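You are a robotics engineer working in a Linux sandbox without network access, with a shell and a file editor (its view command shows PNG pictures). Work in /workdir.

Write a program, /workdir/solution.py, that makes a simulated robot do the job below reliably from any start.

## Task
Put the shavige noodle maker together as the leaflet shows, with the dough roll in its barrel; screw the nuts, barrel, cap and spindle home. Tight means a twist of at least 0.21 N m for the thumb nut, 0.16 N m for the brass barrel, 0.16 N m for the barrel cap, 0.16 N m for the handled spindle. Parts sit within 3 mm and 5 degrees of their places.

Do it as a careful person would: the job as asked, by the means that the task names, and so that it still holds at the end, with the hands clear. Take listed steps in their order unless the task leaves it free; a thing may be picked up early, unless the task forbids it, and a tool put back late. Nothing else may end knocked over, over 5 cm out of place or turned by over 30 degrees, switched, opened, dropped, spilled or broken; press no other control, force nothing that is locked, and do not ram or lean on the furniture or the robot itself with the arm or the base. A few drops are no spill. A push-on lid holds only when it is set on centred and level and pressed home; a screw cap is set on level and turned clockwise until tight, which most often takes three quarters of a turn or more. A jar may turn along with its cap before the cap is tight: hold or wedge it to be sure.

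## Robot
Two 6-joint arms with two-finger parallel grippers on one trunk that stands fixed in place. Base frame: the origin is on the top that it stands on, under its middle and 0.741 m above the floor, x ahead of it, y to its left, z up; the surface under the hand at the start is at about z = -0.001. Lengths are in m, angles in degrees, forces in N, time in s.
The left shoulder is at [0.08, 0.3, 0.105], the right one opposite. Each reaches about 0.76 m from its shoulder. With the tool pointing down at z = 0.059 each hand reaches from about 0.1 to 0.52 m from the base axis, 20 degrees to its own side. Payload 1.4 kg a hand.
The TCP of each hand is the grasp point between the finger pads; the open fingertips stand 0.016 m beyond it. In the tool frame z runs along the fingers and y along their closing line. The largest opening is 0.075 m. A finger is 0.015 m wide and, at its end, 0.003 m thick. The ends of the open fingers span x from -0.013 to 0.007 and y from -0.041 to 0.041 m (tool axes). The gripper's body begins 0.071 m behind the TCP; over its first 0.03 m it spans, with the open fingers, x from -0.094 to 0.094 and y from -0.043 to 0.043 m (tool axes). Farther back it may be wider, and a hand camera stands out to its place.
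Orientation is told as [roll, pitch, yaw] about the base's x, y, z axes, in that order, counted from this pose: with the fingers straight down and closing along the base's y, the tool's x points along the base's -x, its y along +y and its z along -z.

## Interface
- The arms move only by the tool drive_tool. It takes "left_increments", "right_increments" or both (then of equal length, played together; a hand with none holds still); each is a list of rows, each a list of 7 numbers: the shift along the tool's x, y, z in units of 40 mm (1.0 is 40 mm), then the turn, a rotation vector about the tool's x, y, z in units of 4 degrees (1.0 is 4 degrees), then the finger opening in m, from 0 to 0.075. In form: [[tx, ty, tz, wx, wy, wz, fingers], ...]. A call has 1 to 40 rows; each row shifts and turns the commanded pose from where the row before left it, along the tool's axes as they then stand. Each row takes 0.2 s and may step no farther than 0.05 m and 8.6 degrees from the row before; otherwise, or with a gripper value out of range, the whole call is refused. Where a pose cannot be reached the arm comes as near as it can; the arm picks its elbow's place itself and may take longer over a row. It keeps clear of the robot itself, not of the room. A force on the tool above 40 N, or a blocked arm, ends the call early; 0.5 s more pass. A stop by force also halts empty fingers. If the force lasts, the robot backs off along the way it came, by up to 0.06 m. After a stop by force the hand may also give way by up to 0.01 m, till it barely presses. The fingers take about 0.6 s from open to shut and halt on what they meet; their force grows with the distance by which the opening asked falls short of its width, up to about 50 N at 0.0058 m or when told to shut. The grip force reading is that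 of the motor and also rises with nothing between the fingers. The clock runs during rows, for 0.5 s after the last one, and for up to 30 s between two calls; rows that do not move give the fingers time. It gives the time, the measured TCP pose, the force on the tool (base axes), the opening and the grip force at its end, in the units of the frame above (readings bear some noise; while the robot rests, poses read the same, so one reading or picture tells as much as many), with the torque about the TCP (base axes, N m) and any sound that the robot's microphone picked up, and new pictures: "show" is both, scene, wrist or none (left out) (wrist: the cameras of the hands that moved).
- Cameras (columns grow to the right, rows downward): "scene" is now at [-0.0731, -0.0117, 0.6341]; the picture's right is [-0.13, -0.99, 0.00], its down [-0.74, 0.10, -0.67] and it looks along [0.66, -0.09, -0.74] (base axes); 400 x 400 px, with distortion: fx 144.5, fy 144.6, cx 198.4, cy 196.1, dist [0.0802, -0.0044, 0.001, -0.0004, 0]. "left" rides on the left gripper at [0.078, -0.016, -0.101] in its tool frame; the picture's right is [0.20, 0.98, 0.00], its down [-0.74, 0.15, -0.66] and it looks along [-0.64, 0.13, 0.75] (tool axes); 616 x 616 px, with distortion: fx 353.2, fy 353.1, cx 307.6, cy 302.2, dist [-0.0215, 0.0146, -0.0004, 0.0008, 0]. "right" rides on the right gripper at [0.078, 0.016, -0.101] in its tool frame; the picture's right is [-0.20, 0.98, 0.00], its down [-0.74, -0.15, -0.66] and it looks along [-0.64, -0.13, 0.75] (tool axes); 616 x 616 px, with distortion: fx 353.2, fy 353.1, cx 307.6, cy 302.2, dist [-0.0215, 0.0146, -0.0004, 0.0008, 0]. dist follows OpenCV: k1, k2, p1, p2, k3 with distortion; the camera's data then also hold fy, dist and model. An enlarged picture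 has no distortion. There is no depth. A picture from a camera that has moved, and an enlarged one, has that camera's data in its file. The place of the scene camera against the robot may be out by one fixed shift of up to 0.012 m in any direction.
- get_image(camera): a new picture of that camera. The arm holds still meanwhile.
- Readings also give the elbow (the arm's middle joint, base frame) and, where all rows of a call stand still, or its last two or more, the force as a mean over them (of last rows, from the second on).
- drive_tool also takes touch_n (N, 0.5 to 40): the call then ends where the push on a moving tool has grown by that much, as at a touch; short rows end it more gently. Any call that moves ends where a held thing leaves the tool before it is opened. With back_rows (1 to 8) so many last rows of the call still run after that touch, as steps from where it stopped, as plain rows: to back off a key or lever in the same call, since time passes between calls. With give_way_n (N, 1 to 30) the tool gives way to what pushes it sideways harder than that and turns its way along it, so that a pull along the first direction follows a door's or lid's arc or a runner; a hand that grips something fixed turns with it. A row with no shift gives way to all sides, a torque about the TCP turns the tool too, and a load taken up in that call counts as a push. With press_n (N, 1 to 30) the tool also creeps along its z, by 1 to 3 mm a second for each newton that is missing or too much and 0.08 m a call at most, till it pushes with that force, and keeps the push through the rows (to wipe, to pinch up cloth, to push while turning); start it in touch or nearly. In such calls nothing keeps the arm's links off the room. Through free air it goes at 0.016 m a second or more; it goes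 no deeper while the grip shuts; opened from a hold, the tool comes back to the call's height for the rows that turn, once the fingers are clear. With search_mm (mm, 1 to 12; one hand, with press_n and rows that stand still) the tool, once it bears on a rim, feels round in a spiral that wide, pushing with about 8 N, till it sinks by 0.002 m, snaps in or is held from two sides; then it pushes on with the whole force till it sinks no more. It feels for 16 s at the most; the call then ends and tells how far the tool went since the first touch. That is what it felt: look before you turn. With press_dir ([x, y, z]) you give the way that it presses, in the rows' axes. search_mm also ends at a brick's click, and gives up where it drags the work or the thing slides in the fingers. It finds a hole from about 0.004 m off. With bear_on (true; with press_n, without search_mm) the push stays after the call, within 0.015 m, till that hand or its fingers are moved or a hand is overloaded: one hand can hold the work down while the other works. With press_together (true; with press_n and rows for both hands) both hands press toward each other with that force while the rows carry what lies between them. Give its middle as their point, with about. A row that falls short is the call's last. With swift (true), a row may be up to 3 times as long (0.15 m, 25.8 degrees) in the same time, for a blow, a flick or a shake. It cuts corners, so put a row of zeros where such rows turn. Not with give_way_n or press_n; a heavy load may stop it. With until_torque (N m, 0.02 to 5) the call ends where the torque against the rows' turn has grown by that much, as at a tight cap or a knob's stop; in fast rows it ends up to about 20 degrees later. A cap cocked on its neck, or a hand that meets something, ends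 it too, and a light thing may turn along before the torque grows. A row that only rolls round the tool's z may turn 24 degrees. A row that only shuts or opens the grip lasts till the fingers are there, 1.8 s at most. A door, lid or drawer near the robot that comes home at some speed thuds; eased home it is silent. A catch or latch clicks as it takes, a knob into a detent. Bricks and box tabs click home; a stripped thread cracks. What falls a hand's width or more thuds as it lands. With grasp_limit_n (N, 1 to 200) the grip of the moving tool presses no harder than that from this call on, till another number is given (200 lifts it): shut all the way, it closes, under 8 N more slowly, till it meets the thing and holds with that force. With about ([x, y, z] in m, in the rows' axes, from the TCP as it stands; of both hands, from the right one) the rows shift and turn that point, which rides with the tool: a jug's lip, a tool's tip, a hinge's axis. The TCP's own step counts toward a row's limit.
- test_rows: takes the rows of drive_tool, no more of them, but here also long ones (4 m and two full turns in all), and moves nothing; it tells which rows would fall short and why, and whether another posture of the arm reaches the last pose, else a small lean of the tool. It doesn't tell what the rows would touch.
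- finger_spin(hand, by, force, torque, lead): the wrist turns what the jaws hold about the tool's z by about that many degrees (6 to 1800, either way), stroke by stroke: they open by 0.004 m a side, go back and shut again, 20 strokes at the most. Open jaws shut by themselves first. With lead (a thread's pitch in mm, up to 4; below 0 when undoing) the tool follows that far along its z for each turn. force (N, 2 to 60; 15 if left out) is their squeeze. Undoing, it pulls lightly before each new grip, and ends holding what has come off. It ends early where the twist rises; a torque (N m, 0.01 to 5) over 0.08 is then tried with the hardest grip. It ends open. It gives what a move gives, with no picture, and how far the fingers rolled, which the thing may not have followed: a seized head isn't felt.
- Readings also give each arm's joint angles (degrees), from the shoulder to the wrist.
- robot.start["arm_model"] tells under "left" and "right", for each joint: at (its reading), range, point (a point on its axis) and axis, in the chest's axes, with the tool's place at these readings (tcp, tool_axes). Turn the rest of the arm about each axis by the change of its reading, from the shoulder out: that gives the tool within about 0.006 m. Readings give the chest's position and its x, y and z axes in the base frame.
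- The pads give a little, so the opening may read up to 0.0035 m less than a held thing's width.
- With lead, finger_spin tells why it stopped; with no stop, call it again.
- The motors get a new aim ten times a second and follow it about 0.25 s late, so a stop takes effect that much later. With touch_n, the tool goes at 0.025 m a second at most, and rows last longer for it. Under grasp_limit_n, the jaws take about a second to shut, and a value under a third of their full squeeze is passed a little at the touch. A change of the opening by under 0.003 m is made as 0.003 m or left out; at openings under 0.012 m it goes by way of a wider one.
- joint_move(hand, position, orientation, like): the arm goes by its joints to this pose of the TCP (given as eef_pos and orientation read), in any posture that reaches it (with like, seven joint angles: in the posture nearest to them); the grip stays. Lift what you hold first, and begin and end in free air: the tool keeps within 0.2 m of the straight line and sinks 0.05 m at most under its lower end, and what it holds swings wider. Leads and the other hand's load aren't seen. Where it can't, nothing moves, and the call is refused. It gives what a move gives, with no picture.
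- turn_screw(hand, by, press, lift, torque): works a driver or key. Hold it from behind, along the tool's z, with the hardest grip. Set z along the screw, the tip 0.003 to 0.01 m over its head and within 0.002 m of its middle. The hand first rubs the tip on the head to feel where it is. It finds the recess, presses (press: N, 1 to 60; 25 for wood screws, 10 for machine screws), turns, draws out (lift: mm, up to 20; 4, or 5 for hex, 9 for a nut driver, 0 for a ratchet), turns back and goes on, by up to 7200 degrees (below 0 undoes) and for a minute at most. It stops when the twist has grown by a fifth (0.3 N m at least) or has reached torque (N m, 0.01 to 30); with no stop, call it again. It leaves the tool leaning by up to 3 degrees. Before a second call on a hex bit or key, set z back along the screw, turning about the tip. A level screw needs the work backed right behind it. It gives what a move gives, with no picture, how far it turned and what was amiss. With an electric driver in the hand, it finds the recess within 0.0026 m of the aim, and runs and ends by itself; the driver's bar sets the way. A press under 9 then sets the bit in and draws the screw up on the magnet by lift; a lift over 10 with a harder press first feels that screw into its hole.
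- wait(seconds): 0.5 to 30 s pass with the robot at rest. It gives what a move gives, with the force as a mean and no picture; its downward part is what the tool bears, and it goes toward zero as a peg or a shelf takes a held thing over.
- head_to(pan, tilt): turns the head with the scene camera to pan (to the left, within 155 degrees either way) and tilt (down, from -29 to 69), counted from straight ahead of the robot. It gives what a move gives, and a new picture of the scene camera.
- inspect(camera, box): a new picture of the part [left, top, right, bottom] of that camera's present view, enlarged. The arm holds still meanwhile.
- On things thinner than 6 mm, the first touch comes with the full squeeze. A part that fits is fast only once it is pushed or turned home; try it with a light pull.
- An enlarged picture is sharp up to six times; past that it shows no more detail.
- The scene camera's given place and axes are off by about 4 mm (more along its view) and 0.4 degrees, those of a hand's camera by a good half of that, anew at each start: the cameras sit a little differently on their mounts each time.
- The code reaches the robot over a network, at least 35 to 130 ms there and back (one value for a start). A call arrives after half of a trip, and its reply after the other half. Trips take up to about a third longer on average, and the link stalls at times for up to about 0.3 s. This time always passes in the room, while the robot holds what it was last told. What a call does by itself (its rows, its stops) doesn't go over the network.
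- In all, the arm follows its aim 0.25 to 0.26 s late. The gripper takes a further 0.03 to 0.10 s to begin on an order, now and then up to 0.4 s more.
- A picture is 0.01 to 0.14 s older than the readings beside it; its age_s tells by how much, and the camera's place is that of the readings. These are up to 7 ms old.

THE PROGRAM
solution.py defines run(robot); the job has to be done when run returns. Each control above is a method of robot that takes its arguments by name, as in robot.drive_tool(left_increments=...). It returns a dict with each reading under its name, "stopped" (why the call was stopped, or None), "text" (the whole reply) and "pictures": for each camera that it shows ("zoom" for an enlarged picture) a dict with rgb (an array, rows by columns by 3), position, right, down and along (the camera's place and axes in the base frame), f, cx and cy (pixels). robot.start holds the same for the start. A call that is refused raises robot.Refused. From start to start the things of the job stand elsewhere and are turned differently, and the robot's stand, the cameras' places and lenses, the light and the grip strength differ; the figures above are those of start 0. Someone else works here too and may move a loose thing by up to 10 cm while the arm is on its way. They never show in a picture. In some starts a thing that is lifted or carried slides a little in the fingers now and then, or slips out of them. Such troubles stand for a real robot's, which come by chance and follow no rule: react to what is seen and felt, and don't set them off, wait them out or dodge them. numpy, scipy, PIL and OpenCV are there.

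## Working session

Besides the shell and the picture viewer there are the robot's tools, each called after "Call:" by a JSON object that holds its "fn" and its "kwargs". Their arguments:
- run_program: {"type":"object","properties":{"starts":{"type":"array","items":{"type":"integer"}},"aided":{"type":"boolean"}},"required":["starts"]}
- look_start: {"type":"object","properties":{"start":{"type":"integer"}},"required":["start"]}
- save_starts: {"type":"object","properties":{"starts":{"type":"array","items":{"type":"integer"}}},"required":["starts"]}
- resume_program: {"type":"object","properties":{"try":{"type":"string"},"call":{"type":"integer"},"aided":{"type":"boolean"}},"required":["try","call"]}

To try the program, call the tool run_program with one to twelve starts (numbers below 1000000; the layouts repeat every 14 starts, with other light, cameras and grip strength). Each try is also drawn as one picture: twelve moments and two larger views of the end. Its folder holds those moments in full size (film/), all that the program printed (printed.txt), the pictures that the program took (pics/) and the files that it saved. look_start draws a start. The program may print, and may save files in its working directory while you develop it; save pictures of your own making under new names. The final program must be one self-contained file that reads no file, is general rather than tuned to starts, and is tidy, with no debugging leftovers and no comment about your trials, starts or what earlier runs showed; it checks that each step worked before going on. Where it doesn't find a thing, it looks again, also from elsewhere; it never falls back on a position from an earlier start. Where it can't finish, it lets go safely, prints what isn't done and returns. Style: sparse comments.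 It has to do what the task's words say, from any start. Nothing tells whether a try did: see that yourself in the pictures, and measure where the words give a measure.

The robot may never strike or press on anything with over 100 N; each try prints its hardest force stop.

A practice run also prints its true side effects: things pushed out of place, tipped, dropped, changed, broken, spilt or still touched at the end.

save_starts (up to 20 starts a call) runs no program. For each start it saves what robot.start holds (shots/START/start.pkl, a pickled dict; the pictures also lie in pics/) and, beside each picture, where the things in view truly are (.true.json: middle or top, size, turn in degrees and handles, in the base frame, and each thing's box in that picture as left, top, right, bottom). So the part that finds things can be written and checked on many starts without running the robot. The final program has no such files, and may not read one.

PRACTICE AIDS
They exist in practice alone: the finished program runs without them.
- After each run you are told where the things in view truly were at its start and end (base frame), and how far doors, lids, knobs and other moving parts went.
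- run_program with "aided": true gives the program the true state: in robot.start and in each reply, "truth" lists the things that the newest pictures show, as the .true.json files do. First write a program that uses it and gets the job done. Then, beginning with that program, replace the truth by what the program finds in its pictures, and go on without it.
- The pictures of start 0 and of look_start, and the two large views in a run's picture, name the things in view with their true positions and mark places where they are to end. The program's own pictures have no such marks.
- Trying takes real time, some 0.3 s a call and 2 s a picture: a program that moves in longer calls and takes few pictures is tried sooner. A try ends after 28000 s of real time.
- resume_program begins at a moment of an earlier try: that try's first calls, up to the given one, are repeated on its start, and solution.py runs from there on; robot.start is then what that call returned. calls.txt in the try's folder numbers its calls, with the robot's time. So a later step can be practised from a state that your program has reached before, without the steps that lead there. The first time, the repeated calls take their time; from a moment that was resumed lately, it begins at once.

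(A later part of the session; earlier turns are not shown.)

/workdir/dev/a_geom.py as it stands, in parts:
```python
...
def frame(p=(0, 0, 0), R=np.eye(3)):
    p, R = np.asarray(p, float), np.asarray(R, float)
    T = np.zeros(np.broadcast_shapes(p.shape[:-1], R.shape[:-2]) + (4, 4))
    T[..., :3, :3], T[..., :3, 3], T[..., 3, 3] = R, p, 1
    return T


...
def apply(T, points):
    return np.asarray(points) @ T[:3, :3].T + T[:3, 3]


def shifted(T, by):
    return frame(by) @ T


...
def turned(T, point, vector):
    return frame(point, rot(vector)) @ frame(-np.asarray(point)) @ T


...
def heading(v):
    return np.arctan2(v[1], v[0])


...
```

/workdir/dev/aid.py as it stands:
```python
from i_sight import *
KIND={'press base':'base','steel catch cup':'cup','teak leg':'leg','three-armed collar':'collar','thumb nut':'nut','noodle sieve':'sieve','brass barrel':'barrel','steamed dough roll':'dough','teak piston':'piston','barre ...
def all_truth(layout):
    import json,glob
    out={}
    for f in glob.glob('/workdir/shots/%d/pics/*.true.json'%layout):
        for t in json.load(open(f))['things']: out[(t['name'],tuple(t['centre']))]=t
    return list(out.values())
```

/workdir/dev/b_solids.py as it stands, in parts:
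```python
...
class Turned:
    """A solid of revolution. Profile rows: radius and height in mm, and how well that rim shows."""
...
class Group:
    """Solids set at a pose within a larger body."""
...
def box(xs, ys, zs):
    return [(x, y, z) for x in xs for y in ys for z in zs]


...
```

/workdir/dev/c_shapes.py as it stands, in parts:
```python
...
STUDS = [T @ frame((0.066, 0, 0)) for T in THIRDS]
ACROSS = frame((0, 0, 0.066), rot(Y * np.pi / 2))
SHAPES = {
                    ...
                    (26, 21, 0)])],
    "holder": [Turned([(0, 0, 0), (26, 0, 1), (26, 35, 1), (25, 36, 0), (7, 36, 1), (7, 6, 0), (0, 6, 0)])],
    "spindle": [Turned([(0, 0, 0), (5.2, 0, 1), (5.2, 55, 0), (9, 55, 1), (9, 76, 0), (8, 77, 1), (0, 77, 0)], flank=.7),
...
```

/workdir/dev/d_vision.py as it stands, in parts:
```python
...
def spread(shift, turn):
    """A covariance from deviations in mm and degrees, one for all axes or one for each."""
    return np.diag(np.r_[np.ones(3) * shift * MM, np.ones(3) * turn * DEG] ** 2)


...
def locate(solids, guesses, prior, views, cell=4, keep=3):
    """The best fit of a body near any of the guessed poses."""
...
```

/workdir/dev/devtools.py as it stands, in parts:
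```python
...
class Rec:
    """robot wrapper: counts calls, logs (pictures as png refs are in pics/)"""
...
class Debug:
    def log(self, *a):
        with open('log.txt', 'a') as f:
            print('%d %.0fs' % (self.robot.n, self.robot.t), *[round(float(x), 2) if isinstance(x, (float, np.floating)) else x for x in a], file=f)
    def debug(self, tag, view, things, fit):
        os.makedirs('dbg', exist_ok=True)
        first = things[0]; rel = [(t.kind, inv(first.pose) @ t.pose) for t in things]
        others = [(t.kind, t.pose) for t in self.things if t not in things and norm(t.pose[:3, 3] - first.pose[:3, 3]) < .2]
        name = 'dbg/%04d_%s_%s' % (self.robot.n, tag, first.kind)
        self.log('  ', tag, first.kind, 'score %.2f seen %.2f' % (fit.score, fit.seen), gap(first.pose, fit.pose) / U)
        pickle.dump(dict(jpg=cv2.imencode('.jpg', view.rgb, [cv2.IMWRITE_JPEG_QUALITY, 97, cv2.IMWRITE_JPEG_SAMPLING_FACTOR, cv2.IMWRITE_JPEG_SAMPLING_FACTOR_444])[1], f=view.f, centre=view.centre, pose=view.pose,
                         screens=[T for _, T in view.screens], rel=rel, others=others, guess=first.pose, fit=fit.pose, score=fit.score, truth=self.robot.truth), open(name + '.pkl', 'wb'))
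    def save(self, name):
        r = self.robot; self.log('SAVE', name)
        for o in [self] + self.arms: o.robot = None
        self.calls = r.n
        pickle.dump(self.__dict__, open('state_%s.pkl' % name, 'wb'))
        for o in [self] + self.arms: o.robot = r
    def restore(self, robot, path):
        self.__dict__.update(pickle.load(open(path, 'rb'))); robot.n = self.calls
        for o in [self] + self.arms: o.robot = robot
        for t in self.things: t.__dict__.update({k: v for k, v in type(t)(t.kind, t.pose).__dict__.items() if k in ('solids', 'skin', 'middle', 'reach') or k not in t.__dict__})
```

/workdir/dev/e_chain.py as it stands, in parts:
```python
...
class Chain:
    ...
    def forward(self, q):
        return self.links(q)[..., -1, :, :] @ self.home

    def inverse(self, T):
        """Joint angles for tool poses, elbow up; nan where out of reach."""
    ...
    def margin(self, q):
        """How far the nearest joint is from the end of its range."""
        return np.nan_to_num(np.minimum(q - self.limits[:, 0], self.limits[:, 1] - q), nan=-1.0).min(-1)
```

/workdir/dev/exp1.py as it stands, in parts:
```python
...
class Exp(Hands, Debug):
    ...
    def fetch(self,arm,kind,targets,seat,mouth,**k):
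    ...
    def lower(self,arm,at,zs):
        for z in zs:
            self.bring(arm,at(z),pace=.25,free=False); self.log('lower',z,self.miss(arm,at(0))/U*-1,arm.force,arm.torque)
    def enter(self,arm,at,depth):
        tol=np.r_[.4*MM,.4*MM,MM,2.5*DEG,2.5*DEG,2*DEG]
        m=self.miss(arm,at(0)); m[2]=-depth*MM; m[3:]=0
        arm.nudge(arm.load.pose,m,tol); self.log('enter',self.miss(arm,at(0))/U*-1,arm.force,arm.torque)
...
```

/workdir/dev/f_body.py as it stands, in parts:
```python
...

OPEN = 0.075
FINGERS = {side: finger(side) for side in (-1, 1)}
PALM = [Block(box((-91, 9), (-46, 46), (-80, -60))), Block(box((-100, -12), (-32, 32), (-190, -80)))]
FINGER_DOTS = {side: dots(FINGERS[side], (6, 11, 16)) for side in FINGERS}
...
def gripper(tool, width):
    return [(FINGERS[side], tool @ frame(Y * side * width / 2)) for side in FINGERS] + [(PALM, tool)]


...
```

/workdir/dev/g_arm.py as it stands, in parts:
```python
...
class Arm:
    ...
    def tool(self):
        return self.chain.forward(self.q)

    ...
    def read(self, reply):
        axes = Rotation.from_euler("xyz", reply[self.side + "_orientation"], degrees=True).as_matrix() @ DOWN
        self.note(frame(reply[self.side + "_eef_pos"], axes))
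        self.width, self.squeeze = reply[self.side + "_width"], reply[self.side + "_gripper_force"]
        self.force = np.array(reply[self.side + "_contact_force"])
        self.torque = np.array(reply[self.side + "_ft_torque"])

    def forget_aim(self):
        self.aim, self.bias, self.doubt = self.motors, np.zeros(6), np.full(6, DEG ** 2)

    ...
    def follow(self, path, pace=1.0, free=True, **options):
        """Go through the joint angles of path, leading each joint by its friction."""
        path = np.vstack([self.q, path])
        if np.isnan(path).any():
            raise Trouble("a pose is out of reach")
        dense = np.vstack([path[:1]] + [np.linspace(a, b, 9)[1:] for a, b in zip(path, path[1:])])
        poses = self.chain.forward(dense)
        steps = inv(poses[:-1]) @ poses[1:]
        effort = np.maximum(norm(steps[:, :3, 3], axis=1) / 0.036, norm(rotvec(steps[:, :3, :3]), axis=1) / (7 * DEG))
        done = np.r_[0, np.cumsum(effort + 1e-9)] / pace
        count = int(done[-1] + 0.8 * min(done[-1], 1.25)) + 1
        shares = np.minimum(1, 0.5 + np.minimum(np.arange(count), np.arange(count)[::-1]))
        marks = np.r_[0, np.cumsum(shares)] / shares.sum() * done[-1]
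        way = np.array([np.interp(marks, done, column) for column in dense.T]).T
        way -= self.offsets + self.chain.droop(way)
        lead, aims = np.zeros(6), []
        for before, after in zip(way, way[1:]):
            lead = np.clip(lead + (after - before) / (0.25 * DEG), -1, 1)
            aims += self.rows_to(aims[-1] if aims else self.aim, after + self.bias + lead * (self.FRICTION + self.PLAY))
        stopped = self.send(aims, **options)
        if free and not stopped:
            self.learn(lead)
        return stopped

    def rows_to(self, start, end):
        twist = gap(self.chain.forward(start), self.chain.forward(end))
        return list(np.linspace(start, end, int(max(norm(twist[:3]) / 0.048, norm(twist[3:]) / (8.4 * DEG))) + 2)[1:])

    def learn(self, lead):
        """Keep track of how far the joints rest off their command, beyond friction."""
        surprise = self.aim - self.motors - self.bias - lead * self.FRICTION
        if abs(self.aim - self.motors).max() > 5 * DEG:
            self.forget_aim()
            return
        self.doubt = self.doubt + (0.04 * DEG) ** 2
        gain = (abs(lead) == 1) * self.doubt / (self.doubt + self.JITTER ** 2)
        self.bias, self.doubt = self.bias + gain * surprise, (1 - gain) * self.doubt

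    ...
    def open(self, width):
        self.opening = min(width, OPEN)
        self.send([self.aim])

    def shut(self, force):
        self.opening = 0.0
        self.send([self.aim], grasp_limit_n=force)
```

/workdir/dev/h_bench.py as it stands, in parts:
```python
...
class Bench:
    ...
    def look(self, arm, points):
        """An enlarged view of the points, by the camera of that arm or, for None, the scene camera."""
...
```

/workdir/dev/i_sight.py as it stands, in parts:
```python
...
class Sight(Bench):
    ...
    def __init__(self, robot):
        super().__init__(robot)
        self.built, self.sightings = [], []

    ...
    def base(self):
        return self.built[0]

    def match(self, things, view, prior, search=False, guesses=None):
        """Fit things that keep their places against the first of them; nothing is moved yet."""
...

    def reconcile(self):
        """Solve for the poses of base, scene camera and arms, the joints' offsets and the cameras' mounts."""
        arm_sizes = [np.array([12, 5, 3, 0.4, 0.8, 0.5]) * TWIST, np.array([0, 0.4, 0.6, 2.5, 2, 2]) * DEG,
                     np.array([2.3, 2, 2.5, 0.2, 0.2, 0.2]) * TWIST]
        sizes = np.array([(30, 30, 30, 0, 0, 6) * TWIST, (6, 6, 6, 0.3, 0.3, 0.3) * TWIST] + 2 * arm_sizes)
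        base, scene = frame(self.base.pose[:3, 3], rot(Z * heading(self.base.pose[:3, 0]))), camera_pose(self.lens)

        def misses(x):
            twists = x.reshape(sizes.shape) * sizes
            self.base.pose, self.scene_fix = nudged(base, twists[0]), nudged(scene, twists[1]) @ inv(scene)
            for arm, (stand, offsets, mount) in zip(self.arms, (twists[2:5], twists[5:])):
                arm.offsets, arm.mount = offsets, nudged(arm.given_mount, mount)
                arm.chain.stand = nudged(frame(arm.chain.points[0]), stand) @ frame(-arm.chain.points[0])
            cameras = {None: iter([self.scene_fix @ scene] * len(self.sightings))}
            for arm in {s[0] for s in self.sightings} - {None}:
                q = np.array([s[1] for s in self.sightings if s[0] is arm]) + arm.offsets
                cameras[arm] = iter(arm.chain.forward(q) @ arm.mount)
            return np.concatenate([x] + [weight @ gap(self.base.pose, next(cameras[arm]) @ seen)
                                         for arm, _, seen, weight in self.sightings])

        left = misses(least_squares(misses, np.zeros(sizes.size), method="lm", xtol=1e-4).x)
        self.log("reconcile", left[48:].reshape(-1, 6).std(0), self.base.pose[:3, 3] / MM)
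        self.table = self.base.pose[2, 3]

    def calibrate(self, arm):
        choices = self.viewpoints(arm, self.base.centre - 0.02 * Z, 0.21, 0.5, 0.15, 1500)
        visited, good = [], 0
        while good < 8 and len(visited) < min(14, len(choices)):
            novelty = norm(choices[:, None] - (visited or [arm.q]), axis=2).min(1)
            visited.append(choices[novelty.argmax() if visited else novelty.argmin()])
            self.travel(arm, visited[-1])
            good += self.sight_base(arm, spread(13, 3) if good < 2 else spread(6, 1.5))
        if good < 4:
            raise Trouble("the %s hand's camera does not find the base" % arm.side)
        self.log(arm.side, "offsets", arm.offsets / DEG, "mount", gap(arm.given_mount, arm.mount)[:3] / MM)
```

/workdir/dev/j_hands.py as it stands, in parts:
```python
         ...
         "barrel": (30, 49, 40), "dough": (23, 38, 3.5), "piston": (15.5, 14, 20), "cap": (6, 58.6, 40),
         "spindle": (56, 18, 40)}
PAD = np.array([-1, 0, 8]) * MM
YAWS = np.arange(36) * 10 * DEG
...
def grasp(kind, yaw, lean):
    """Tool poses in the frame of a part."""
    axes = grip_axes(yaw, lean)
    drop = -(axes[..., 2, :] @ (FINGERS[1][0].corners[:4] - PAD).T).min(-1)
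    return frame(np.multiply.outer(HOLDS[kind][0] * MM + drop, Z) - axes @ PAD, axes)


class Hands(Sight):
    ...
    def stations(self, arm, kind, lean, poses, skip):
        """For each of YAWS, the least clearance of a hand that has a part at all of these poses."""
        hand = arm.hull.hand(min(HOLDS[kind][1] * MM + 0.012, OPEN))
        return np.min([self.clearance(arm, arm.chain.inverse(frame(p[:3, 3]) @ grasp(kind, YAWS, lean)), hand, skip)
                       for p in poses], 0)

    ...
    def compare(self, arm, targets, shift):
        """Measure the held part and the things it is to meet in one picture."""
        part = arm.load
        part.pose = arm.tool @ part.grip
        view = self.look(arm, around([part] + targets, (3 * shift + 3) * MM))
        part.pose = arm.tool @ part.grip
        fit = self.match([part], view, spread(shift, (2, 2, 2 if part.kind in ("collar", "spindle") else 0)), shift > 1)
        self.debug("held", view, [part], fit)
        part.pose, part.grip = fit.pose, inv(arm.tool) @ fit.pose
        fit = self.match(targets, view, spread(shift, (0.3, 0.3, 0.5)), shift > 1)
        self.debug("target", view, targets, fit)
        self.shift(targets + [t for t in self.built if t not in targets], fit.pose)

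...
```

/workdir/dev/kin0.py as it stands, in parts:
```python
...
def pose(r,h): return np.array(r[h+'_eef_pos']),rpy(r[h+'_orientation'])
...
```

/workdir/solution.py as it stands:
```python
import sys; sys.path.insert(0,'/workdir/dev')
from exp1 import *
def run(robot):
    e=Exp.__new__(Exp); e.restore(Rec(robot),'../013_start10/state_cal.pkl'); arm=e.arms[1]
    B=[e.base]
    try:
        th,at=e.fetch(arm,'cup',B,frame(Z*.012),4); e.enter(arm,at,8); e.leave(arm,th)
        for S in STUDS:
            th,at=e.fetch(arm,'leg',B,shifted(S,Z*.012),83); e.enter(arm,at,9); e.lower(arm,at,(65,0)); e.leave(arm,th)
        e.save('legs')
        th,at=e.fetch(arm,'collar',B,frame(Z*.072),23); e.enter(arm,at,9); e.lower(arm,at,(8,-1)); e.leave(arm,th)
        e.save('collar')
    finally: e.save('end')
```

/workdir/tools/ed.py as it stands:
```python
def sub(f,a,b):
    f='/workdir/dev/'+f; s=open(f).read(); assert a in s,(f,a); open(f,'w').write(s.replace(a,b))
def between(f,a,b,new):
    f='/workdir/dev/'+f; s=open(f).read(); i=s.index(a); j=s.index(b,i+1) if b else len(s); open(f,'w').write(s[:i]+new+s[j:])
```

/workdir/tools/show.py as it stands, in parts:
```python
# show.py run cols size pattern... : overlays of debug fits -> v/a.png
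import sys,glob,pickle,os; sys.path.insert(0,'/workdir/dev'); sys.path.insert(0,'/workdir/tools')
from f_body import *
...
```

```bash
cd /workdir && cat > /tmp/e.py <<'EOF'
import sys; sys.path.insert(0,'/workdir/tools')
from ed import *
sub('c_shapes.py','ACROSS = frame((0, 0, 0.066)','ACROSS = frame((0, 0, 0.0665)')
between('c_shapes.py','    "holder":',None,'''    "holder": [Turned([(0, 0, 0), (25.75, 0.5, 1), (25.75, 35, 1), (24.75, 36, 0), (7.75, 36, .5), (6.75, 35, 1),
                       (6.75, 6, 0), (0, 6, 0)])],
    "spindle": [Turned([(0, 0, 0), (5, 0, 1), (6, 1, 0), (6, 56.5, 0), (10, 56.5, 1), (10, 75, .5), (8, 77, .5),
                        (0, 77, 0)], flank=.7),
                Turned([(0, -52, 0), (5, -52, 1), (7.5, -48.75, 0), (8.3, -31, 0), (7, -10, 0), (7, 10, 0), (8.3, 31, 0),
                        (7.5, 48.75, 0), (5, 52, 1), (0, 52, 0)], ACROSS)],
}
''')
sub('j_hands.py','"spindle": (56, 18, 40)','"spindle": (58, 20, 40)')
sub('i_sight.py','self.built, self.sightings = [], []','self.built, self.sightings, self.fingers = [], [], {}')
sub('i_sight.py','''            return np.concatenate([x] + [weight @ gap(self.base.pose, next(cameras[arm]) @ seen)
                                         for arm, _, seen, weight in self.sightings])''','''            return np.concatenate([x] + [weight @ gap(self.base.pose, next(cameras[arm]) @ seen)
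                                         for arm, _, seen, weight in self.sightings]
                                  + [(apply(arm.mount, np.median(tips, 0)) - TIP) / (0.3 * MM)
                                     for arm, tips in self.fingers.items()])''')
sub('i_sight.py','''left[48:].reshape(-1, 6).std(0)''','''left[48:48 + 6 * len(self.sightings)].reshape(-1, 6).std(0)''')
sub('i_sight.py','''    def reconcile(self):''','''    def sight_fingers(self, arm):
        view = self.look(arm, apply(arm.tool, np.array(box((-25, 12), (-50, 50), (-15, 22))) * MM))
        view.screens, tip = [], arm.tool @ frame(TIP)
        fit = locate([Group(*body) for body in gripper(frame(-TIP), arm.width)[:2]], [tip], spread(3, 0.2), [view])
        self.log("fingers", fit.score, apply(inv(tip), fit.pose[:3, 3]) / MM)
        if fit.score > 0.5:
            self.fingers.setdefault(arm, []).append(apply(inv(view.pose), fit.pose[:3, 3]))

    def reconcile(self):''')
sub('i_sight.py','''            good += self.sight_base''','''            if len(self.fingers.get(arm, ())) < 5:
                self.sight_fingers(arm)
            good += self.sight_base''')
sub('f_body.py','OPEN = 0.075\n','OPEN = 0.075\nTIP = 0.012 * Z\n')
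sub('j_hands.py','''        self.debug("held", view, [part], fit)
''','''        if fit.score < 0.55:
            pad = apply(arm.tool, PAD)
            guesses = [turned(part.pose, pad, arm.tool[:3, 1] * tilt * DEG) @ frame(R=rot(Z * spin * DEG))
                       for tilt in (0, -5, 5) for spin in (range(-12, 13, 3) if part.kind == "collar" else (0,))]
            fit = max(fit, self.match([part], view, spread(4, 3), True, guesses), key=lambda f: f.score)
        self.debug("held", view, [part], fit)
''')
EOF
python3 /tmp/e.py; cat runs/013_start10/solution.py
```

```text
import sys; sys.path.insert(0,'/workdir/dev')
from exp1 import *
def run(robot):
    e=Exp(Rec(robot)); e.truth(); arm=e.arms[1]
    e.calibrate(arm); e.save('cal')
    for q in e.viewpoints(arm,np.array([.405,-.646,.04]),.17,.26,.1,3000)[:4]:
        e.travel(arm,q); e.look(arm,np.array(box((.35,.47),(-.7,-.59),(0,.08))))
    B=[e.base]
    th,at=e.fetch(arm,'cup',B,frame(Z*.012),4); e.enter(arm,at,8); e.leave(arm,th)
    for S in STUDS:
        th,at=e.fetch(arm,'leg',B,shifted(S,Z*.012),83); e.enter(arm,at,9); e.lower(arm,at,(65,0)); e.leave(arm,th)
    e.save('legs')
    th,at=e.fetch(arm,'collar',B,frame(Z*.072),23); e.enter(arm,at,9); e.lower(arm,at,(8,-1)); e.leave(arm,th)
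    e.save('collar')
```

```bash
cd /workdir && grep -v "for q in\|e.travel" runs/013_start10/solution.py > solution.py; cat solution.py
```

```text
import sys; sys.path.insert(0,'/workdir/dev')
from exp1 import *
def run(robot):
    e=Exp(Rec(robot)); e.truth(); arm=e.arms[1]
    e.calibrate(arm); e.save('cal')
    B=[e.base]
    th,at=e.fetch(arm,'cup',B,frame(Z*.012),4); e.enter(arm,at,8); e.leave(arm,th)
    for S in STUDS:
        th,at=e.fetch(arm,'leg',B,shifted(S,Z*.012),83); e.enter(arm,at,9); e.lower(arm,at,(65,0)); e.leave(arm,th)
    e.save('legs')
    th,at=e.fetch(arm,'collar',B,frame(Z*.072),23); e.enter(arm,at,9); e.lower(arm,at,(8,-1)); e.leave(arm,th)
    e.save('collar')
```

Call:
{"fn": "run_program", "kwargs": {"starts": [10], "aided": true}}

```text
start 10: the program ran to its end; ended at 161 s after 119 calls; force stops 0; side effects: none; picture: runs/015_start10/film.png
truly, at the start (base frame, m): steel catch cup middle [0.058, -0.578, 0.013], turned -86.0 degrees; teak leg middle [0.243, -0.066, 0.028], turned 138.0 degrees; teak leg middle [0.42, -0.02, 0.028], turned -164.0 degrees; teak leg middle [0.222, -0.191, 0.028], turned 34.0 degrees; three-armed collar middle [0.424, -0.134, 0.008], turned -13.0 degrees; noodle sieve middle [0.211, -0.526, 0.004], turned 36.0 degrees; steamed dough roll middle [0.446, -0.312, 0.016], turned -173.0 degrees; teak piston middle [0.16, -0.649, 0.011], turned -163.0 degrees; thumb nut middle [0.251, -0.015, 0.006], turned 111.0 degrees; thumb nut middle [0.168, -0.1, 0.006], turned -85.0 degrees; thumb nut middle [0.155, -0.446, 0.006], turned -122.0 degrees; brass barrel middle [0.321, -0.475, 0.036], turned 100.0 degrees; barrel cap middle [0.291, -0.581, 0.019], turned 82.0 degrees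; handled spindle middle [0.405, -0.646, 0.037], turned -2.0 degrees; chilli powder cup middle [0.411, 0.215, 0.018], turned 88.0 degrees; round spice tin middle [0.341, 0.372, 0.031], turned -92.0 degrees
truly, at the end (base frame, m): steel catch cup middle [0.321, -0.338, 0.025], turned 11.0 degrees; teak leg middle [0.388, -0.339, 0.04], turned 71.0 degrees; teak leg middle [0.29, -0.279, 0.04], turned 154.0 degrees; teak leg middle [0.287, -0.393, 0.04], turned -21.0 degrees; three-armed collar middle [0.339, -0.338, 0.08], turned -92.0 degrees; noodle sieve middle [0.211, -0.526, 0.004], turned 36.0 degrees; steamed dough roll middle [0.446, -0.312, 0.016], turned -173.0 degrees; teak piston middle [0.16, -0.649, 0.011], turned -163.0 degrees; thumb nut middle [0.251, -0.015, 0.006], turned 111.0 degrees; thumb nut middle [0.168, -0.1, 0.006], turned -85.0 degrees; thumb nut middle [0.155, -0.446, 0.006], turned -122.0 degrees; brass barrel middle [0.321, -0.475, 0.036], turned 100.0 degrees; barrel cap middle [0.291, -0.581, 0.019], turned 82.0 degrees; handled spindle middle [0.405, -0.646, 0.037], turned -2.0 degrees; press base middle [0.322, -0.337, 0.046], turned -92.0 degrees; blue saucer middle [0.443, -0.501, 0.0], turned 88.0 degrees
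```

```bash
cd /workdir && grep "fingers\|offsets\|SAVE" runs/015_start10/log.txt; tail -22 runs/015_start10/log.txt
```

```text
6 12s fingers 0.81 [-1.35  1.97  1.56]
9 17s fingers 0.83 [-0.02  0.03 -0.11]
12 23s fingers 0.87 [ 0.18  0.05 -0.3 ]
15 28s fingers 0.85 [ 0.08 -0.02 -0.05]
18 35s fingers 0.89 [ 0.06 -0.06 -0.03]
25 47s right offsets [ 0.    0.05  0.51  2.25  1.29 -1.1 ] mount [ 1.68 -2.32 -1.19]
25 47s SAVE cal
98 137s SAVE legs
119 161s SAVE collar
100 140s    check collar score 0.69 seen 0.96 [-5.57 -3.9   0.28 -0.   -0.28 -0.33]
101 143s at grasp [ 0.19 -0.34 -3.2  -0.03  0.13  0.22]
102 143s    check collar score 0.66 seen 0.76 [ 0.4  -0.3   0.07  0.37 -0.26  0.11]
102 143s miss [ 0.18 -0.94 -3.35  0.35 -0.13  0.33]
103 144s miss [-1.04 -0.01 -1.55  0.68  0.3   0.26]
104 144s miss [-0.71 -0.1  -0.17  0.54  0.24 -0.05]
105 146s shut 49.6 37.0
106 148s lifted 49.6 36.7 [-1.3 -0.8 -7.7] [ 0.25 -0.57 -0.67  0.68  0.24  0.17]
108 152s    held collar score 0.66 seen 0.80 [-0.32  0.24 -0.23  0.13  0.26 -0.07]
108 152s    target base score 0.76 seen 0.48 [-1.34  0.29  0.3  -0.07  0.14  0.25]
110 153s    held collar score 0.66 seen 0.80 [-0.01  0.03  0.03  0.07  0.1   0.  ]
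110 153s    target base score 0.73 seen 0.42 [ 1.02  0.43  0.43  0.2  -0.39  0.29]
110 153s align [-0.73  0.76 -0.17  0.22 -0.49  0.22]
112 154s    held collar score 0.66 seen 0.80 [ 0.   -0.03 -0.03 -0.01 -0.03  0.  ]
112 154s    target base score 0.77 seen 0.43 [-1.09  0.33 -0.12 -0.02  0.43 -0.36]
112 154s align [-0.3   0.65 -0.17  0.06 -0.2  -0.21]
113 155s enter [-0.58  0.3  17.71  0.67  2.01  0.56] [-4.6  2.  -6. ] [-0.06  0.   -0.02]
114 157s lower 8 [ 0.87 -0.49  7.52  0.08  0.3  -0.02] [ 6.9 -1.5 -1. ] [0.03 0.08 0.  ]
115 158s lower -1 [ 1.39 -0.36  0.22  0.05 -0.04 -0.03] [ 4.9 -1.9  1.3] [-0.02  0.03 -0.04]
117 159s    placed collar score 0.65 seen 0.70 [ 0.13  0.07  0.06 -0.23 -0.51  0.09]
118 159s placed collar [ 1.53 -0.25 72.28 -0.17 -0.55  0.06] [([0.339, -0.338, 0.08], [0.07, 0.09], 0), ([0.322, -0.337, 0.046], [-0.002, 0.093], 0)]
119 161s SAVE collar
```

```bash
cd /workdir && cat >> dev/exp1.py <<'EOF'
    def tell(self,arm,*kinds):
        self.robot.get_image(camera=arm.side)
        self.log('  TRUTH',[(KIND[t['name']],t['centre'],t['foot_top_z'],t['yaw'],t['tilt']) for t in self.robot.truth if KIND.get(t['name']) in kinds and norm(np.array(t['centre'][:2])-self.base.pose[:2,3])<.1])
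    def arc(self,arm,kind,lean,pose,skip):
        st=self.stations(arm,kind,lean,[pose],skip)
        q=arm.chain.inverse(frame(pose[:3,3])@grasp(kind,YAWS,lean)); ok=(st>.001)&(arm.chain.margin(q-arm.offsets)>4*DEG)
        runs=[(next(n for n in range(37) if n==36 or not ok[(i+n)%36]),i) for i in range(36)]
        n,i=max(runs); return YAWS[i],YAWS[i]+(n-1)*10*DEG
    def sweep(self,arm,kind,lean,p,a,b,dz=0,**k):
        n=int(abs(b-a)/(5*DEG))+2; s=np.linspace(0,1,n)[1:]
        return arm.follow(arm.chain.inverse(frame(p+np.outer(s,Z*dz))@grasp(kind,a+s*(b-a),lean)),**k)
    def state(self,arm,tag,p):
        T=arm.tool; P=apply(T,PAD); tq=arm.torque+np.cross(T[:3,3]-p,arm.force)
        self.log(tag,'yaw',heading(np.cross(T[:3,1],Z))/DEG,'pad',(P-p)/MM,'w',arm.width/MM,arm.squeeze,'F',arm.force,'T',tq)
EOF
cat > solution.py <<'EOF'
import sys; sys.path.insert(0,'/workdir/dev')
from exp1 import *
def run(robot):
    e=Exp.__new__(Exp); e.restore(Rec(robot),'../015_start10/state_collar.pkl'); arm=e.arms[1]
    collar=e.built[-1]; collar.pose=frame(e.base.pose[:3,3]+Z*.072,rot(Z*heading(collar.pose[:3,0])))
    B=[e.base]
    try:
        th,at=e.fetch(arm,'nut',B,shifted(STUDS[1],Z*.080),15,screw=True); e.enter(arm,at,7); e.tell(arm,'nut')
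        e.lower(arm,at,(10,)); e.tell(arm,'nut'); e.lower(arm,at,(5,)); e.tell(arm,'nut')
        e.save('nut_on')
        p=at(0)[:3,3]; lo,hi=e.arc(arm,'nut',e.lean,at(0),[th]); e.log('arc',lo/DEG,hi/DEG)
        yaw=lo+(heading(np.cross(arm.tool[:3,1],Z))-lo)%(2*np.pi)
        for k in range(4):
            while yaw>lo+5*DEG:
                z=(arm.tool@th.grip)[2,3]-p[2]; to=max(lo,yaw-60*DEG)
                e.sweep(arm,'nut',e.lean,p+Z*(z-.002),yaw,to,free=False); yaw=to; e.state(arm,'turn',p)
            e.tell(arm,'nut','base')
            z=(arm.tool@th.grip)[2,3]-p[2]
            arm.open(.04); e.sweep(arm,'nut',e.lean,p+Z*z,yaw,hi); yaw=hi; e.state(arm,'back',p); e.tell(arm,'nut','base'); arm.shut(25); e.state(arm,'shut',p)
    finally: e.save('end')
EOF
```

```text
(no output)
```

Call:
{"fn": "resume_program", "kwargs": {"try": "015_start10", "call": 119, "aided": true}}

```text
start 10: the program ran to its end; ended at 260 s after 53 calls; force stops 0; side effects: sp nut0 is still touched; picture: runs/016_start10/film.png
truly, at the start (base frame, m): steel catch cup middle [0.058, -0.578, 0.013], turned -86.0 degrees; teak leg middle [0.243, -0.066, 0.028], turned 138.0 degrees; teak leg middle [0.42, -0.02, 0.028], turned -164.0 degrees; teak leg middle [0.222, -0.191, 0.028], turned 34.0 degrees; three-armed collar middle [0.424, -0.134, 0.008], turned -13.0 degrees; noodle sieve middle [0.211, -0.526, 0.004], turned 36.0 degrees; steamed dough roll middle [0.446, -0.312, 0.016], turned -173.0 degrees; teak piston middle [0.16, -0.649, 0.011], turned -163.0 degrees; thumb nut middle [0.251, -0.015, 0.006], turned 111.0 degrees; thumb nut middle [0.168, -0.1, 0.006], turned -85.0 degrees; thumb nut middle [0.155, -0.446, 0.006], turned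 -122.0 degrees; brass barrel middle [0.321, -0.475, 0.036], turned 100.0 degrees; barrel cap middle [0.291, -0.581, 0.019], turned 82.0 degrees; handled spindle middle [0.405, -0.646, 0.037], turned -2.0 degrees; chilli powder cup middle [0.411, 0.215, 0.018], turned 88.0 degrees; round spice tin middle [0.341, 0.372, 0.031], turned -92.0 degrees
truly, at the end (base frame, m): steel catch cup middle [0.321, -0.337, 0.025], turned 11.0 degrees; teak leg middle [0.388, -0.339, 0.04], turned 71.0 degrees; teak leg middle [0.29, -0.279, 0.04], turned 154.0 degrees; teak leg middle [0.287, -0.393, 0.04], turned -21.0 degrees; three-armed collar middle [0.339, -0.338, 0.08], turned -92.0 degrees; steamed dough roll middle [0.446, -0.312, 0.016], turned -173.0 degrees; thumb nut middle [0.29, -0.279, 0.091], turned -24.0 degrees; thumb nut middle [0.168, -0.1, 0.006], turned -85.0 degrees; brass barrel middle [0.321, -0.475, 0.036], turned 100.0 degrees; barrel cap middle [0.291, -0.581, 0.019], turned 82.0 degrees; press base middle [0.322, -0.337, 0.046], turned -92.0 degrees; blue saucer middle [0.443, -0.501, 0.0], turned 88.0 degrees; leaflet middle [0.629, -0.294, 0.131], turned -89.0 degrees; masoor dal cup middle [0.327, 0.058, 0.018], turned 88.0 degrees; urad dal cup middle [0.247, 0.06, 0.018], turned 88.0 degrees; window cup lid middle [0.407, 0.055, 0.008], turned 88.0 degrees
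```

```bash
cd /workdir && cut -c1-230 runs/016_start10/log.txt
```

```text
119 0s choose nut 0.0 (22, 31, np.float64(11.948993579658199)) [ 4  4  4  4  4  4  4  4  4  4  7  7  7  7 -9 -9 -9 -9 -9 -9 -9 -9 -9 -9  4  4  4  6  7  7  7  7  7  5  4  4]
121 166s    check nut score 0.80 seen 1.00 [ 0.31 -0.43  1.12 -0.05  0.29 -0.  ]
122 168s at grasp [ 0.43 -1.37 -3.38 -0.52  0.27 -0.17]
123 168s    check nut score 0.71 seen 1.00 [ 1.07 -0.44 -0.53  0.19 -0.47 -0.  ]
123 168s miss [ 1.16 -2.16 -3.97 -0.31 -0.21 -0.17]
124 169s miss [ 0.57  1.06  0.98  0.99 -0.15 -0.16]
125 170s miss [ 0.3   0.54  1.17  0.85 -0.06 -0.1 ]
126 171s shut 26.9 25.2
127 173s lifted 26.9 25.4 [ 0.1  0.1 -3.8] [-0.03 -0.19 -0.77  0.55  0.22 -0.21]
129 177s    held nut score 0.74 seen 0.95 [-0.98  0.71  0.39  0.04  0.33 -0.  ]
129 177s    target base score 0.65 seen 0.40 [ 0.23 -1.07 -0.39 -0.12  0.01  0.03]
131 179s    held nut score 0.75 seen 0.95 [ 0.1  -0.15 -0.11 -0.17 -0.17  0.  ]
131 179s    target base score 0.64 seen 0.35 [ 0.46  0.23 -0.58  0.35  0.12 -0.06]
131 179s align [ 0.79  1.26 -3.62  1.08  0.23 -0.  ]
133 180s    held nut score 0.75 seen 0.96 [-0.08  0.24  0.31  0.16 -0.04  0.  ]
133 180s    target base score 0.65 seen 0.30 [-0.6   0.15  0.31 -0.16 -0.08  0.04]
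133 180s align [-0.08 -0.51 -0.53  0.31 -1.   -0.  ]
134 181s enter [-0.37  0.13 11.75 -0.44  2.87  0.01] [-1.4 -0.2 -0.4] [0.03 0.04 0.05]
135 181s   TRUTH [('nut', [0.291, -0.279, 0.097], [0.088, 0.106], -5.0, 3)]
136 182s lower 10 [-0.22  0.77 10.63 -0.06  0.28  0.  ] [ 1.6  1.4 -0.6] [-0.06  0.04 -0.05]
137 182s   TRUTH [('nut', [0.29, -0.279, 0.096], [0.088, 0.104], -5.0, 0)]
138 184s lower 5 [ 0.24  0.28  7.73 -0.09  0.07  0.  ] [2.8 1.6 4.2] [-0.01  0.01 -0.08]
139 184s   TRUTH [('nut', [0.29, -0.279, 0.093], [0.085, 0.101], -5.0, 0)]
139 184s SAVE nut_on
139 184s arc 250.0 480.0
140 186s turn yaw -109.97 pad [ 0.57  0.45 18.46] w 26.9 24.4 F [ 4.6 -0.4  2.2] T [0.03 0.33 0.09]
141 186s   TRUTH [('nut', [0.29, -0.279, 0.093], [0.085, 0.101], -64.0, 0), ('base', [0.322, -0.337, 0.046], [-0.002, 0.093], -92.0, 0)]
143 195s back yaw 119.53 pad [ 0.62  1.52 21.75] w 39.7 0.1 F [2.7 1.9 0.7] T [-0.06 -0.01 -0.05]
144 195s   TRUTH [('nut', [0.29, -0.279, 0.093], [0.085, 0.101], -64.0, 0), ('base', [0.322, -0.337, 0.046], [-0.002, 0.093], -92.0, 0)]
145 197s shut yaw 119.94 pad [-0.52  1.15 21.79] w 26.2 25.8 F [-0.5  0.3  0.9] T [-0.04 -0.05 -0.02]
146 200s turn yaw 60.51 pad [ 1.04  1.72 21.23] w 26.2 25.1 F [-4.3 -1.1 -0.4] T [0.2  0.07 0.09]
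147 202s turn yaw 0.38 pad [ 1.99  0.12 21.23] w 26.2 24.9 F [-1.8  0.1  0.3] T [-0.02 -0.19  0.08]
148 205s turn yaw -59.71 pad [ 1.15 -1.77 21.28] w 26.2 25.0 F [ 4.4 -0.7  1.7] T [-0.08  0.05  0.08]
149 208s turn yaw -109.45 pad [-0.56 -0.78 21.34] w 26.2 24.8 F [ 2.5 -1.  -0.9] T [-0.08  0.01  0.08]
150 208s   TRUTH [('nut', [0.29, -0.279, 0.092], [0.084, 0.1], 69.0, 0), ('base', [0.322, -0.337, 0.046], [-0.002, 0.093], -92.0, 0)]
152 216s back yaw 120.04 pad [ 0.73  1.39 23.95] w 40.0 0.1 F [2.4 2.  1.5] T [-0.09 -0.01 -0.06]
153 216s   TRUTH [('nut', [0.29, -0.279, 0.092], [0.084, 0.1], 69.0, 0), ('base', [0.322, -0.337, 0.046], [-0.002, 0.093], -92.0, 0)]
154 218s shut yaw 120.49 pad [-0.95  1.21 23.76] w 26.9 25.1 F [2.6 0.7 1.1] T [-0.05  0.06 -0.03]
155 221s turn yaw 60.63 pad [ 0.75  1.08 23.28] w 26.9 25.0 F [-4.  -0.6  0.2] T [ 0.09 -0.09  0.09]
156 223s turn yaw 0.88 pad [ 1.12  0.24 22.85] w 26.9 25.0 F [-3.5  0.2  0.3] T [ 0.05 -0.23  0.1 ]
157 226s turn yaw -59.61 pad [ 0.47 -1.02 23.15] w 26.9 25.7 F [ 5.2 -0.2  1.2] T [-0.11  0.23  0.11]
158 228s turn yaw -109.46 pad [-0.65  0.15 23.06] w 26.9 25.6 F [ 3.3 -0.9  0.4] T [-0.04 -0.17  0.06]
159 228s   TRUTH [('nut', [0.29, -0.279, 0.092], [0.084, 0.1], -160.0, 0), ('base', [0.322, -0.337, 0.046], [-0.002, 0.093], -92.0, 0)]
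161 237s back yaw 119.92 pad [-0.7   1.99 26.31] w 40.0 0.0 F [0.4 1.3 2.1] T [-0.05  0.   -0.12]
162 237s   TRUTH [('nut', [0.29, -0.279, 0.092], [0.084, 0.1], -161.0, 0), ('base', [0.322, -0.337, 0.046], [-0.002, 0.093], -92.0, 0)]
163 239s shut yaw 120.24 pad [-1.42  2.13 26.34] w 26.6 20.9 F [3.4 2.8 4.1] T [-0.18  0.12 -0.12]
164 242s turn yaw 60.9 pad [ 1.69  2.58 25.67] w 26.6 20.7 F [-4.2  0.3 -0.3] T [ 0.02 -0.07  0.1 ]
165 244s turn yaw 0.87 pad [ 2.64  0.02 25.82] w 26.2 25.5 F [-2.2  0.2  0.2] T [-0.05 -0.11  0.06]
166 247s turn yaw -59.4 pad [ 1.29 -2.4  25.85] w 26.2 25.9 F [ 2.5 -0.2 -1. ] T [0.06 0.13 0.09]
167 249s turn yaw -109.54 pad [-0.72 -1.21 25.7 ] w 26.2 24.8 F [ 5.6 -2.5  1.5] T [0.08 0.26 0.13]
168 249s   TRUTH [('nut', [0.29, -0.279, 0.091], [0.083, 0.099], -34.0, 0), ('base', [0.322, -0.337, 0.046], [-0.002, 0.093], -92.0, 0)]
170 258s back yaw 119.94 pad [-0.79  2.13 27.98] w 40.3 0.1 F [4.9 1.4 2.8] T [-0.03  0.19 -0.1 ]
171 258s   TRUTH [('nut', [0.29, -0.279, 0.091], [0.083, 0.099], -34.0, 0), ('base', [0.322, -0.337, 0.046], [-0.002, 0.093], -92.0, 0)]
172 260s shut yaw 120.34 pad [-1.67  1.95 28.31] w 25.9 26.3 F [-0.9  0.5  0. ] T [-0.02 -0.09 -0.09]
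172 260s SAVE end
```

```bash
cd /workdir && cat > solution.py <<'EOF'
import sys; sys.path.insert(0,'/workdir/dev')
from exp1 import *
def run(robot):
    e=Exp.__new__(Exp); e.restore(Rec(robot),'../016_start10/state_nut_on.pkl'); arm=e.arms[1]
    p=(e.base.pose@e.seat)[:3,3]
    for k in range(4):
        r=e.robot.finger_spin(hand='right',by=900,force=20,torque=.35,lead=1.25); arm.read(r); arm.forget_aim()
        e.state(arm,'spin',p); e.tell(arm,'nut','base')
EOF
```

```text
(no output)
```

Call:
{"fn": "resume_program", "kwargs": {"try": "016_start10", "call": 139, "aided": true}}

```text
start 10: the program ran to its end; ended at 374 s after 8 calls; force stops 1, the hardest at 40 N; side effects: none; picture: runs/017_start10/film.png
truly, at the start (base frame, m): steel catch cup middle [0.058, -0.578, 0.013], turned -86.0 degrees; teak leg middle [0.243, -0.066, 0.028], turned 138.0 degrees; teak leg middle [0.42, -0.02, 0.028], turned -164.0 degrees; teak leg middle [0.222, -0.191, 0.028], turned 34.0 degrees; three-armed collar middle [0.424, -0.134, 0.008], turned -13.0 degrees; noodle sieve middle [0.211, -0.526, 0.004], turned 36.0 degrees; steamed dough roll middle [0.446, -0.312, 0.016], turned -173.0 degrees; teak piston middle [0.16, -0.649, 0.011], turned -163.0 degrees; thumb nut middle [0.251, -0.015, 0.006], turned 111.0 degrees; thumb nut middle [0.168, -0.1, 0.006], turned -85.0 degrees; thumb nut middle [0.155, -0.446, 0.006], turned -122.0 degrees; brass barrel middle [0.321, -0.475, 0.036], turned 100.0 degrees; barrel cap middle [0.291, -0.581, 0.019], turned 82.0 degrees; handled spindle middle [0.405, -0.646, 0.037], turned -2.0 degrees; chilli powder cup middle [0.411, 0.215, 0.018], turned 88.0 degrees; round spice tin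 middle [0.341, 0.372, 0.031], turned -92.0 degrees
truly, at the end (base frame, m): steel catch cup middle [0.321, -0.338, 0.025], turned 11.0 degrees; teak leg middle [0.388, -0.339, 0.04], turned 70.0 degrees; teak leg middle [0.29, -0.28, 0.04], turned 156.0 degrees; teak leg middle [0.287, -0.393, 0.04], turned -21.0 degrees; three-armed collar middle [0.339, -0.338, 0.08], turned -91.0 degrees; noodle sieve middle [0.211, -0.526, 0.004], turned 36.0 degrees; steamed dough roll middle [0.446, -0.312, 0.016], turned -173.0 degrees; teak piston middle [0.16, -0.649, 0.011], turned -163.0 degrees; thumb nut middle [0.29, -0.279, 0.093], turned -44.0 degrees; thumb nut middle [0.168, -0.1, 0.006], turned -85.0 degrees; brass barrel middle [0.321, -0.475, 0.036], turned 100.0 degrees; barrel cap middle [0.291, -0.581, 0.019], turned 82.0 degrees; press base middle [0.322, -0.337, 0.046], turned -92.0 degrees; leaflet middle [0.629, -0.294, 0.131], turned -89.0 degrees; masoor dal cup middle [0.327, 0.058, 0.018], turned 88.0 degrees; urad dal cup middle [0.247, 0.06, 0.018], turned 88.0 degrees
```

```bash
cd /workdir && cut -c1-230 runs/017_start10/log.txt; grep spin runs/017_start10/calls.log
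```

```text
140 250s spin yaw -124.14 pad [-4.45 -0.85 11.44] w 74.6 0.0 F [-0.7  0.4  1.8] T [-0.11  0.01  0.02]
141 250s   TRUTH [('nut', [0.29, -0.279, 0.093], [0.085, 0.101], -51.0, 0), ('base', [0.322, -0.337, 0.046], [-0.002, 0.093], -92.0, 0)]
142 296s spin yaw -126.02 pad [-3.59 -6.65 23.13] w 74.9 0.2 F [-1.   0.4  0.4] T [-0.   -0.07  0.02]
143 296s   TRUTH [('nut', [0.29, -0.279, 0.093], [0.085, 0.101], -52.0, 0), ('base', [0.322, -0.337, 0.046], [-0.002, 0.093], -92.0, 0)]
144 372s spin yaw -128.13 pad [-11.13 -10.34  48.61] w 0.0 40.8 F [0.2 0.4 0.7] T [-0.05  0.08 -0.  ]
145 372s   TRUTH [('nut', [0.29, -0.279, 0.093], [0.085, 0.101], -44.0, 0), ('base', [0.322, -0.337, 0.046], [-0.002, 0.093], -92.0, 0)]
146 374s spin yaw -128.13 pad [-11.13 -10.34  48.61] w 0.0 41.0 F [ 0.1  1.  -0.7] T [-0.07 -0.02 -0.03]
147 374s   TRUTH [('nut', [0.29, -0.279, 0.093], [0.085, 0.101], -44.0, 0), ('base', [0.322, -0.337, 0.046], [-0.002, 0.093], -92.0, 0)]
140 249.5 finger_spin {'hand': 'right', 'by': 900, 'force': 20, 'torque': 0.35, 'lead': 1.25} None fingers rolled: 53.0 | strokes: 4
142 296.0 finger_spin {'hand': 'right', 'by': 900, 'force': 20, 'torque': 0.35, 'lead': 1.25} the force on the tool passed its limit at 40 N (the readings are from after the stop); the commanded pose is now the measured one stops so far: 1, the hardest at 40 N | stopped: the force on the tool passed its limit at 40 N (the readings are from after the stop); the commanded pose is now the measured one | fingers rolled: 1.0 | strokes: 1
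144 371.9 finger_spin {'hand': 'right', 'by': 900, 'force': 20, 'torque': 0.35, 'lead': 1.25} the grip shut on nothing stops so far: 1, the hardest at 40 N | fingers rolled: 2.0 | strokes: 2 | stopped: the grip shut on nothing
146 374.2 finger_spin {'hand': 'right', 'by': 900, 'force': 20, 'torque': 0.35, 'lead': 1.25} the jaws are shut, and hold nothing stops so far: 1, the hardest at 40 N | fingers rolled: 0.0 | strokes: 0 | stopped: the jaws are shut, and hold nothing
```

```bash
cd /workdir && cat > /tmp/e.py <<'EOF'
import sys; sys.path.insert(0,'/workdir/tools')
from ed import *
sub('g_arm.py','''            aims += self.rows_to(aims[-1] if aims else self.aim, after + self.bias + lead * (self.FRICTION + self.PLAY))
''','''            aim = after + self.bias + lead * (self.FRICTION + self.PLAY)
            aims += self.rows_to(aims[-1] if aims else self.aim, aim, 3 if "swift" in options else 1)
''')
between('g_arm.py','    def rows_to','    def learn','''    def rows_to(self, start, end, stride=1):
        twist = gap(self.chain.forward(start), self.chain.forward(end)) / stride
        return list(np.linspace(start, end, int(max(norm(twist[:3]) / 0.048, norm(twist[3:]) / (8.4 * DEG))) + 2)[1:])

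''')
EOF
python3 /tmp/e.py
cat > solution.py <<'EOF'
import sys; sys.path.insert(0,'/workdir/dev')
from exp1 import *
def run(robot):
    e=Exp.__new__(Exp); e.restore(Rec(robot),'../016_start10/state_nut_on.pkl'); arm=e.arms[1]; th=arm.load
    p=(e.base.pose@e.seat)[:3,3]
    lo,hi=e.arc(arm,'nut',e.lean,frame(p),[th]); z=.0075
    now=lambda: lo-20*DEG+(heading(np.cross(arm.tool[:3,1],Z))-lo+20*DEG)%(2*np.pi)
    try:
        for k in range(14):
            yaw=now()
            st=e.sweep(arm,'nut',e.lean,p+Z*z,yaw,lo,-(yaw-lo)/(2*np.pi)*.00125,free=False,until_torque=.25,**(dict(pace=1.15) if k%2 or k>6 else dict(pace=2.5,swift=True))); e.state(arm,'turn',p+Z*z)
            z-=(yaw-now())/(2*np.pi)*.00125; e.log('z',z/MM,st)
            if st and z<.002: break
            arm.open(.042); e.sweep(arm,'nut',e.lean,p+Z*z,now(),hi,pace=3,swift=True); e.state(arm,'back',p+Z*z); e.tell(arm,'nut'); arm.shut(15)
        e.tell(arm,'nut','base'); e.save('seated')
        for F in (15,25,50):
            arm.open(.042); e.sweep(arm,'nut',e.lean,p+Z*z,now(),hi,pace=3,swift=True);  e.tell(arm,'nut'); arm.shut(F)
            for k in range(8):
                q=arm.chain.inverse(frame(p+Z*z)@grasp('nut',hi-(k+1)*4*DEG,e.lean)); arm.follow([q],free=False); e.state(arm,'step',p+Z*z)
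            e.tell(arm,'nut','base')
    finally: e.save('end')
EOF
```

```text
(no output)
```

Call:
{"fn": "resume_program", "kwargs": {"try": "016_start10", "call": 139, "aided": true}}

```text
start 10: the program ran to its end; ended at 372 s after 91 calls; force stops 0; side effects: sp nut0 is still touched; picture: runs/018_start10/film.png
truly, at the start (base frame, m): steel catch cup middle [0.058, -0.578, 0.013], turned -86.0 degrees; teak leg middle [0.243, -0.066, 0.028], turned 138.0 degrees; teak leg middle [0.42, -0.02, 0.028], turned -164.0 degrees; teak leg middle [0.222, -0.191, 0.028], turned 34.0 degrees; three-armed collar middle [0.424, -0.134, 0.008], turned -13.0 degrees; noodle sieve middle [0.211, -0.526, 0.004], turned 36.0 degrees; steamed dough roll middle [0.446, -0.312, 0.016], turned -173.0 degrees; teak piston middle [0.16, -0.649, 0.011], turned -163.0 degrees; thumb nut middle [0.251, -0.015, 0.006], turned 111.0 degrees; thumb nut middle [0.168, -0.1, 0.006], turned -85.0 degrees; thumb nut middle [0.155, -0.446, 0.006], turned -122.0 degrees; brass barrel middle [0.321, -0.475, 0.036], turned 100.0 degrees; barrel cap middle [0.291, -0.581, 0.019], turned 82.0 degrees; handled spindle middle [0.405, -0.646, 0.037], turned -2.0 degrees; chilli powder cup middle [0.411, 0.215, 0.018], turned 88.0 degrees; round spice tin middle [0.341, 0.372, 0.031], turned -92.0 degrees
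truly, at the end (base frame, m): steel catch cup middle [0.321, -0.337, 0.025], turned 11.0 degrees; teak leg middle [0.388, -0.339, 0.04], turned 71.0 degrees; teak leg middle [0.29, -0.279, 0.04], turned 154.0 degrees; teak leg middle [0.287, -0.393, 0.04], turned -21.0 degrees; three-armed collar middle [0.339, -0.338, 0.08], turned -92.0 degrees; steamed dough roll middle [0.446, -0.312, 0.016], turned -173.0 degrees; teak piston middle [0.16, -0.649, 0.011], turned -163.0 degrees; thumb nut middle [0.29, -0.279, 0.086], turned -21.0 degrees; thumb nut middle [0.168, -0.1, 0.006], turned -85.0 degrees; brass barrel middle [0.321, -0.475, 0.036], turned 100.0 degrees; press base middle [0.322, -0.337, 0.046], turned -92.0 degrees; blue saucer middle [0.443, -0.501, 0.0], turned 88.0 degrees; leaflet middle [0.629, -0.294, 0.131], turned -89.0 degrees; masoor dal cup middle [0.327, 0.058, 0.018], turned 88.0 degrees; urad dal cup middle [0.247, 0.06, 0.018], turned 88.0 degrees; window cup lid middle [0.407, 0.055, 0.008], turned 88.0 degrees
```

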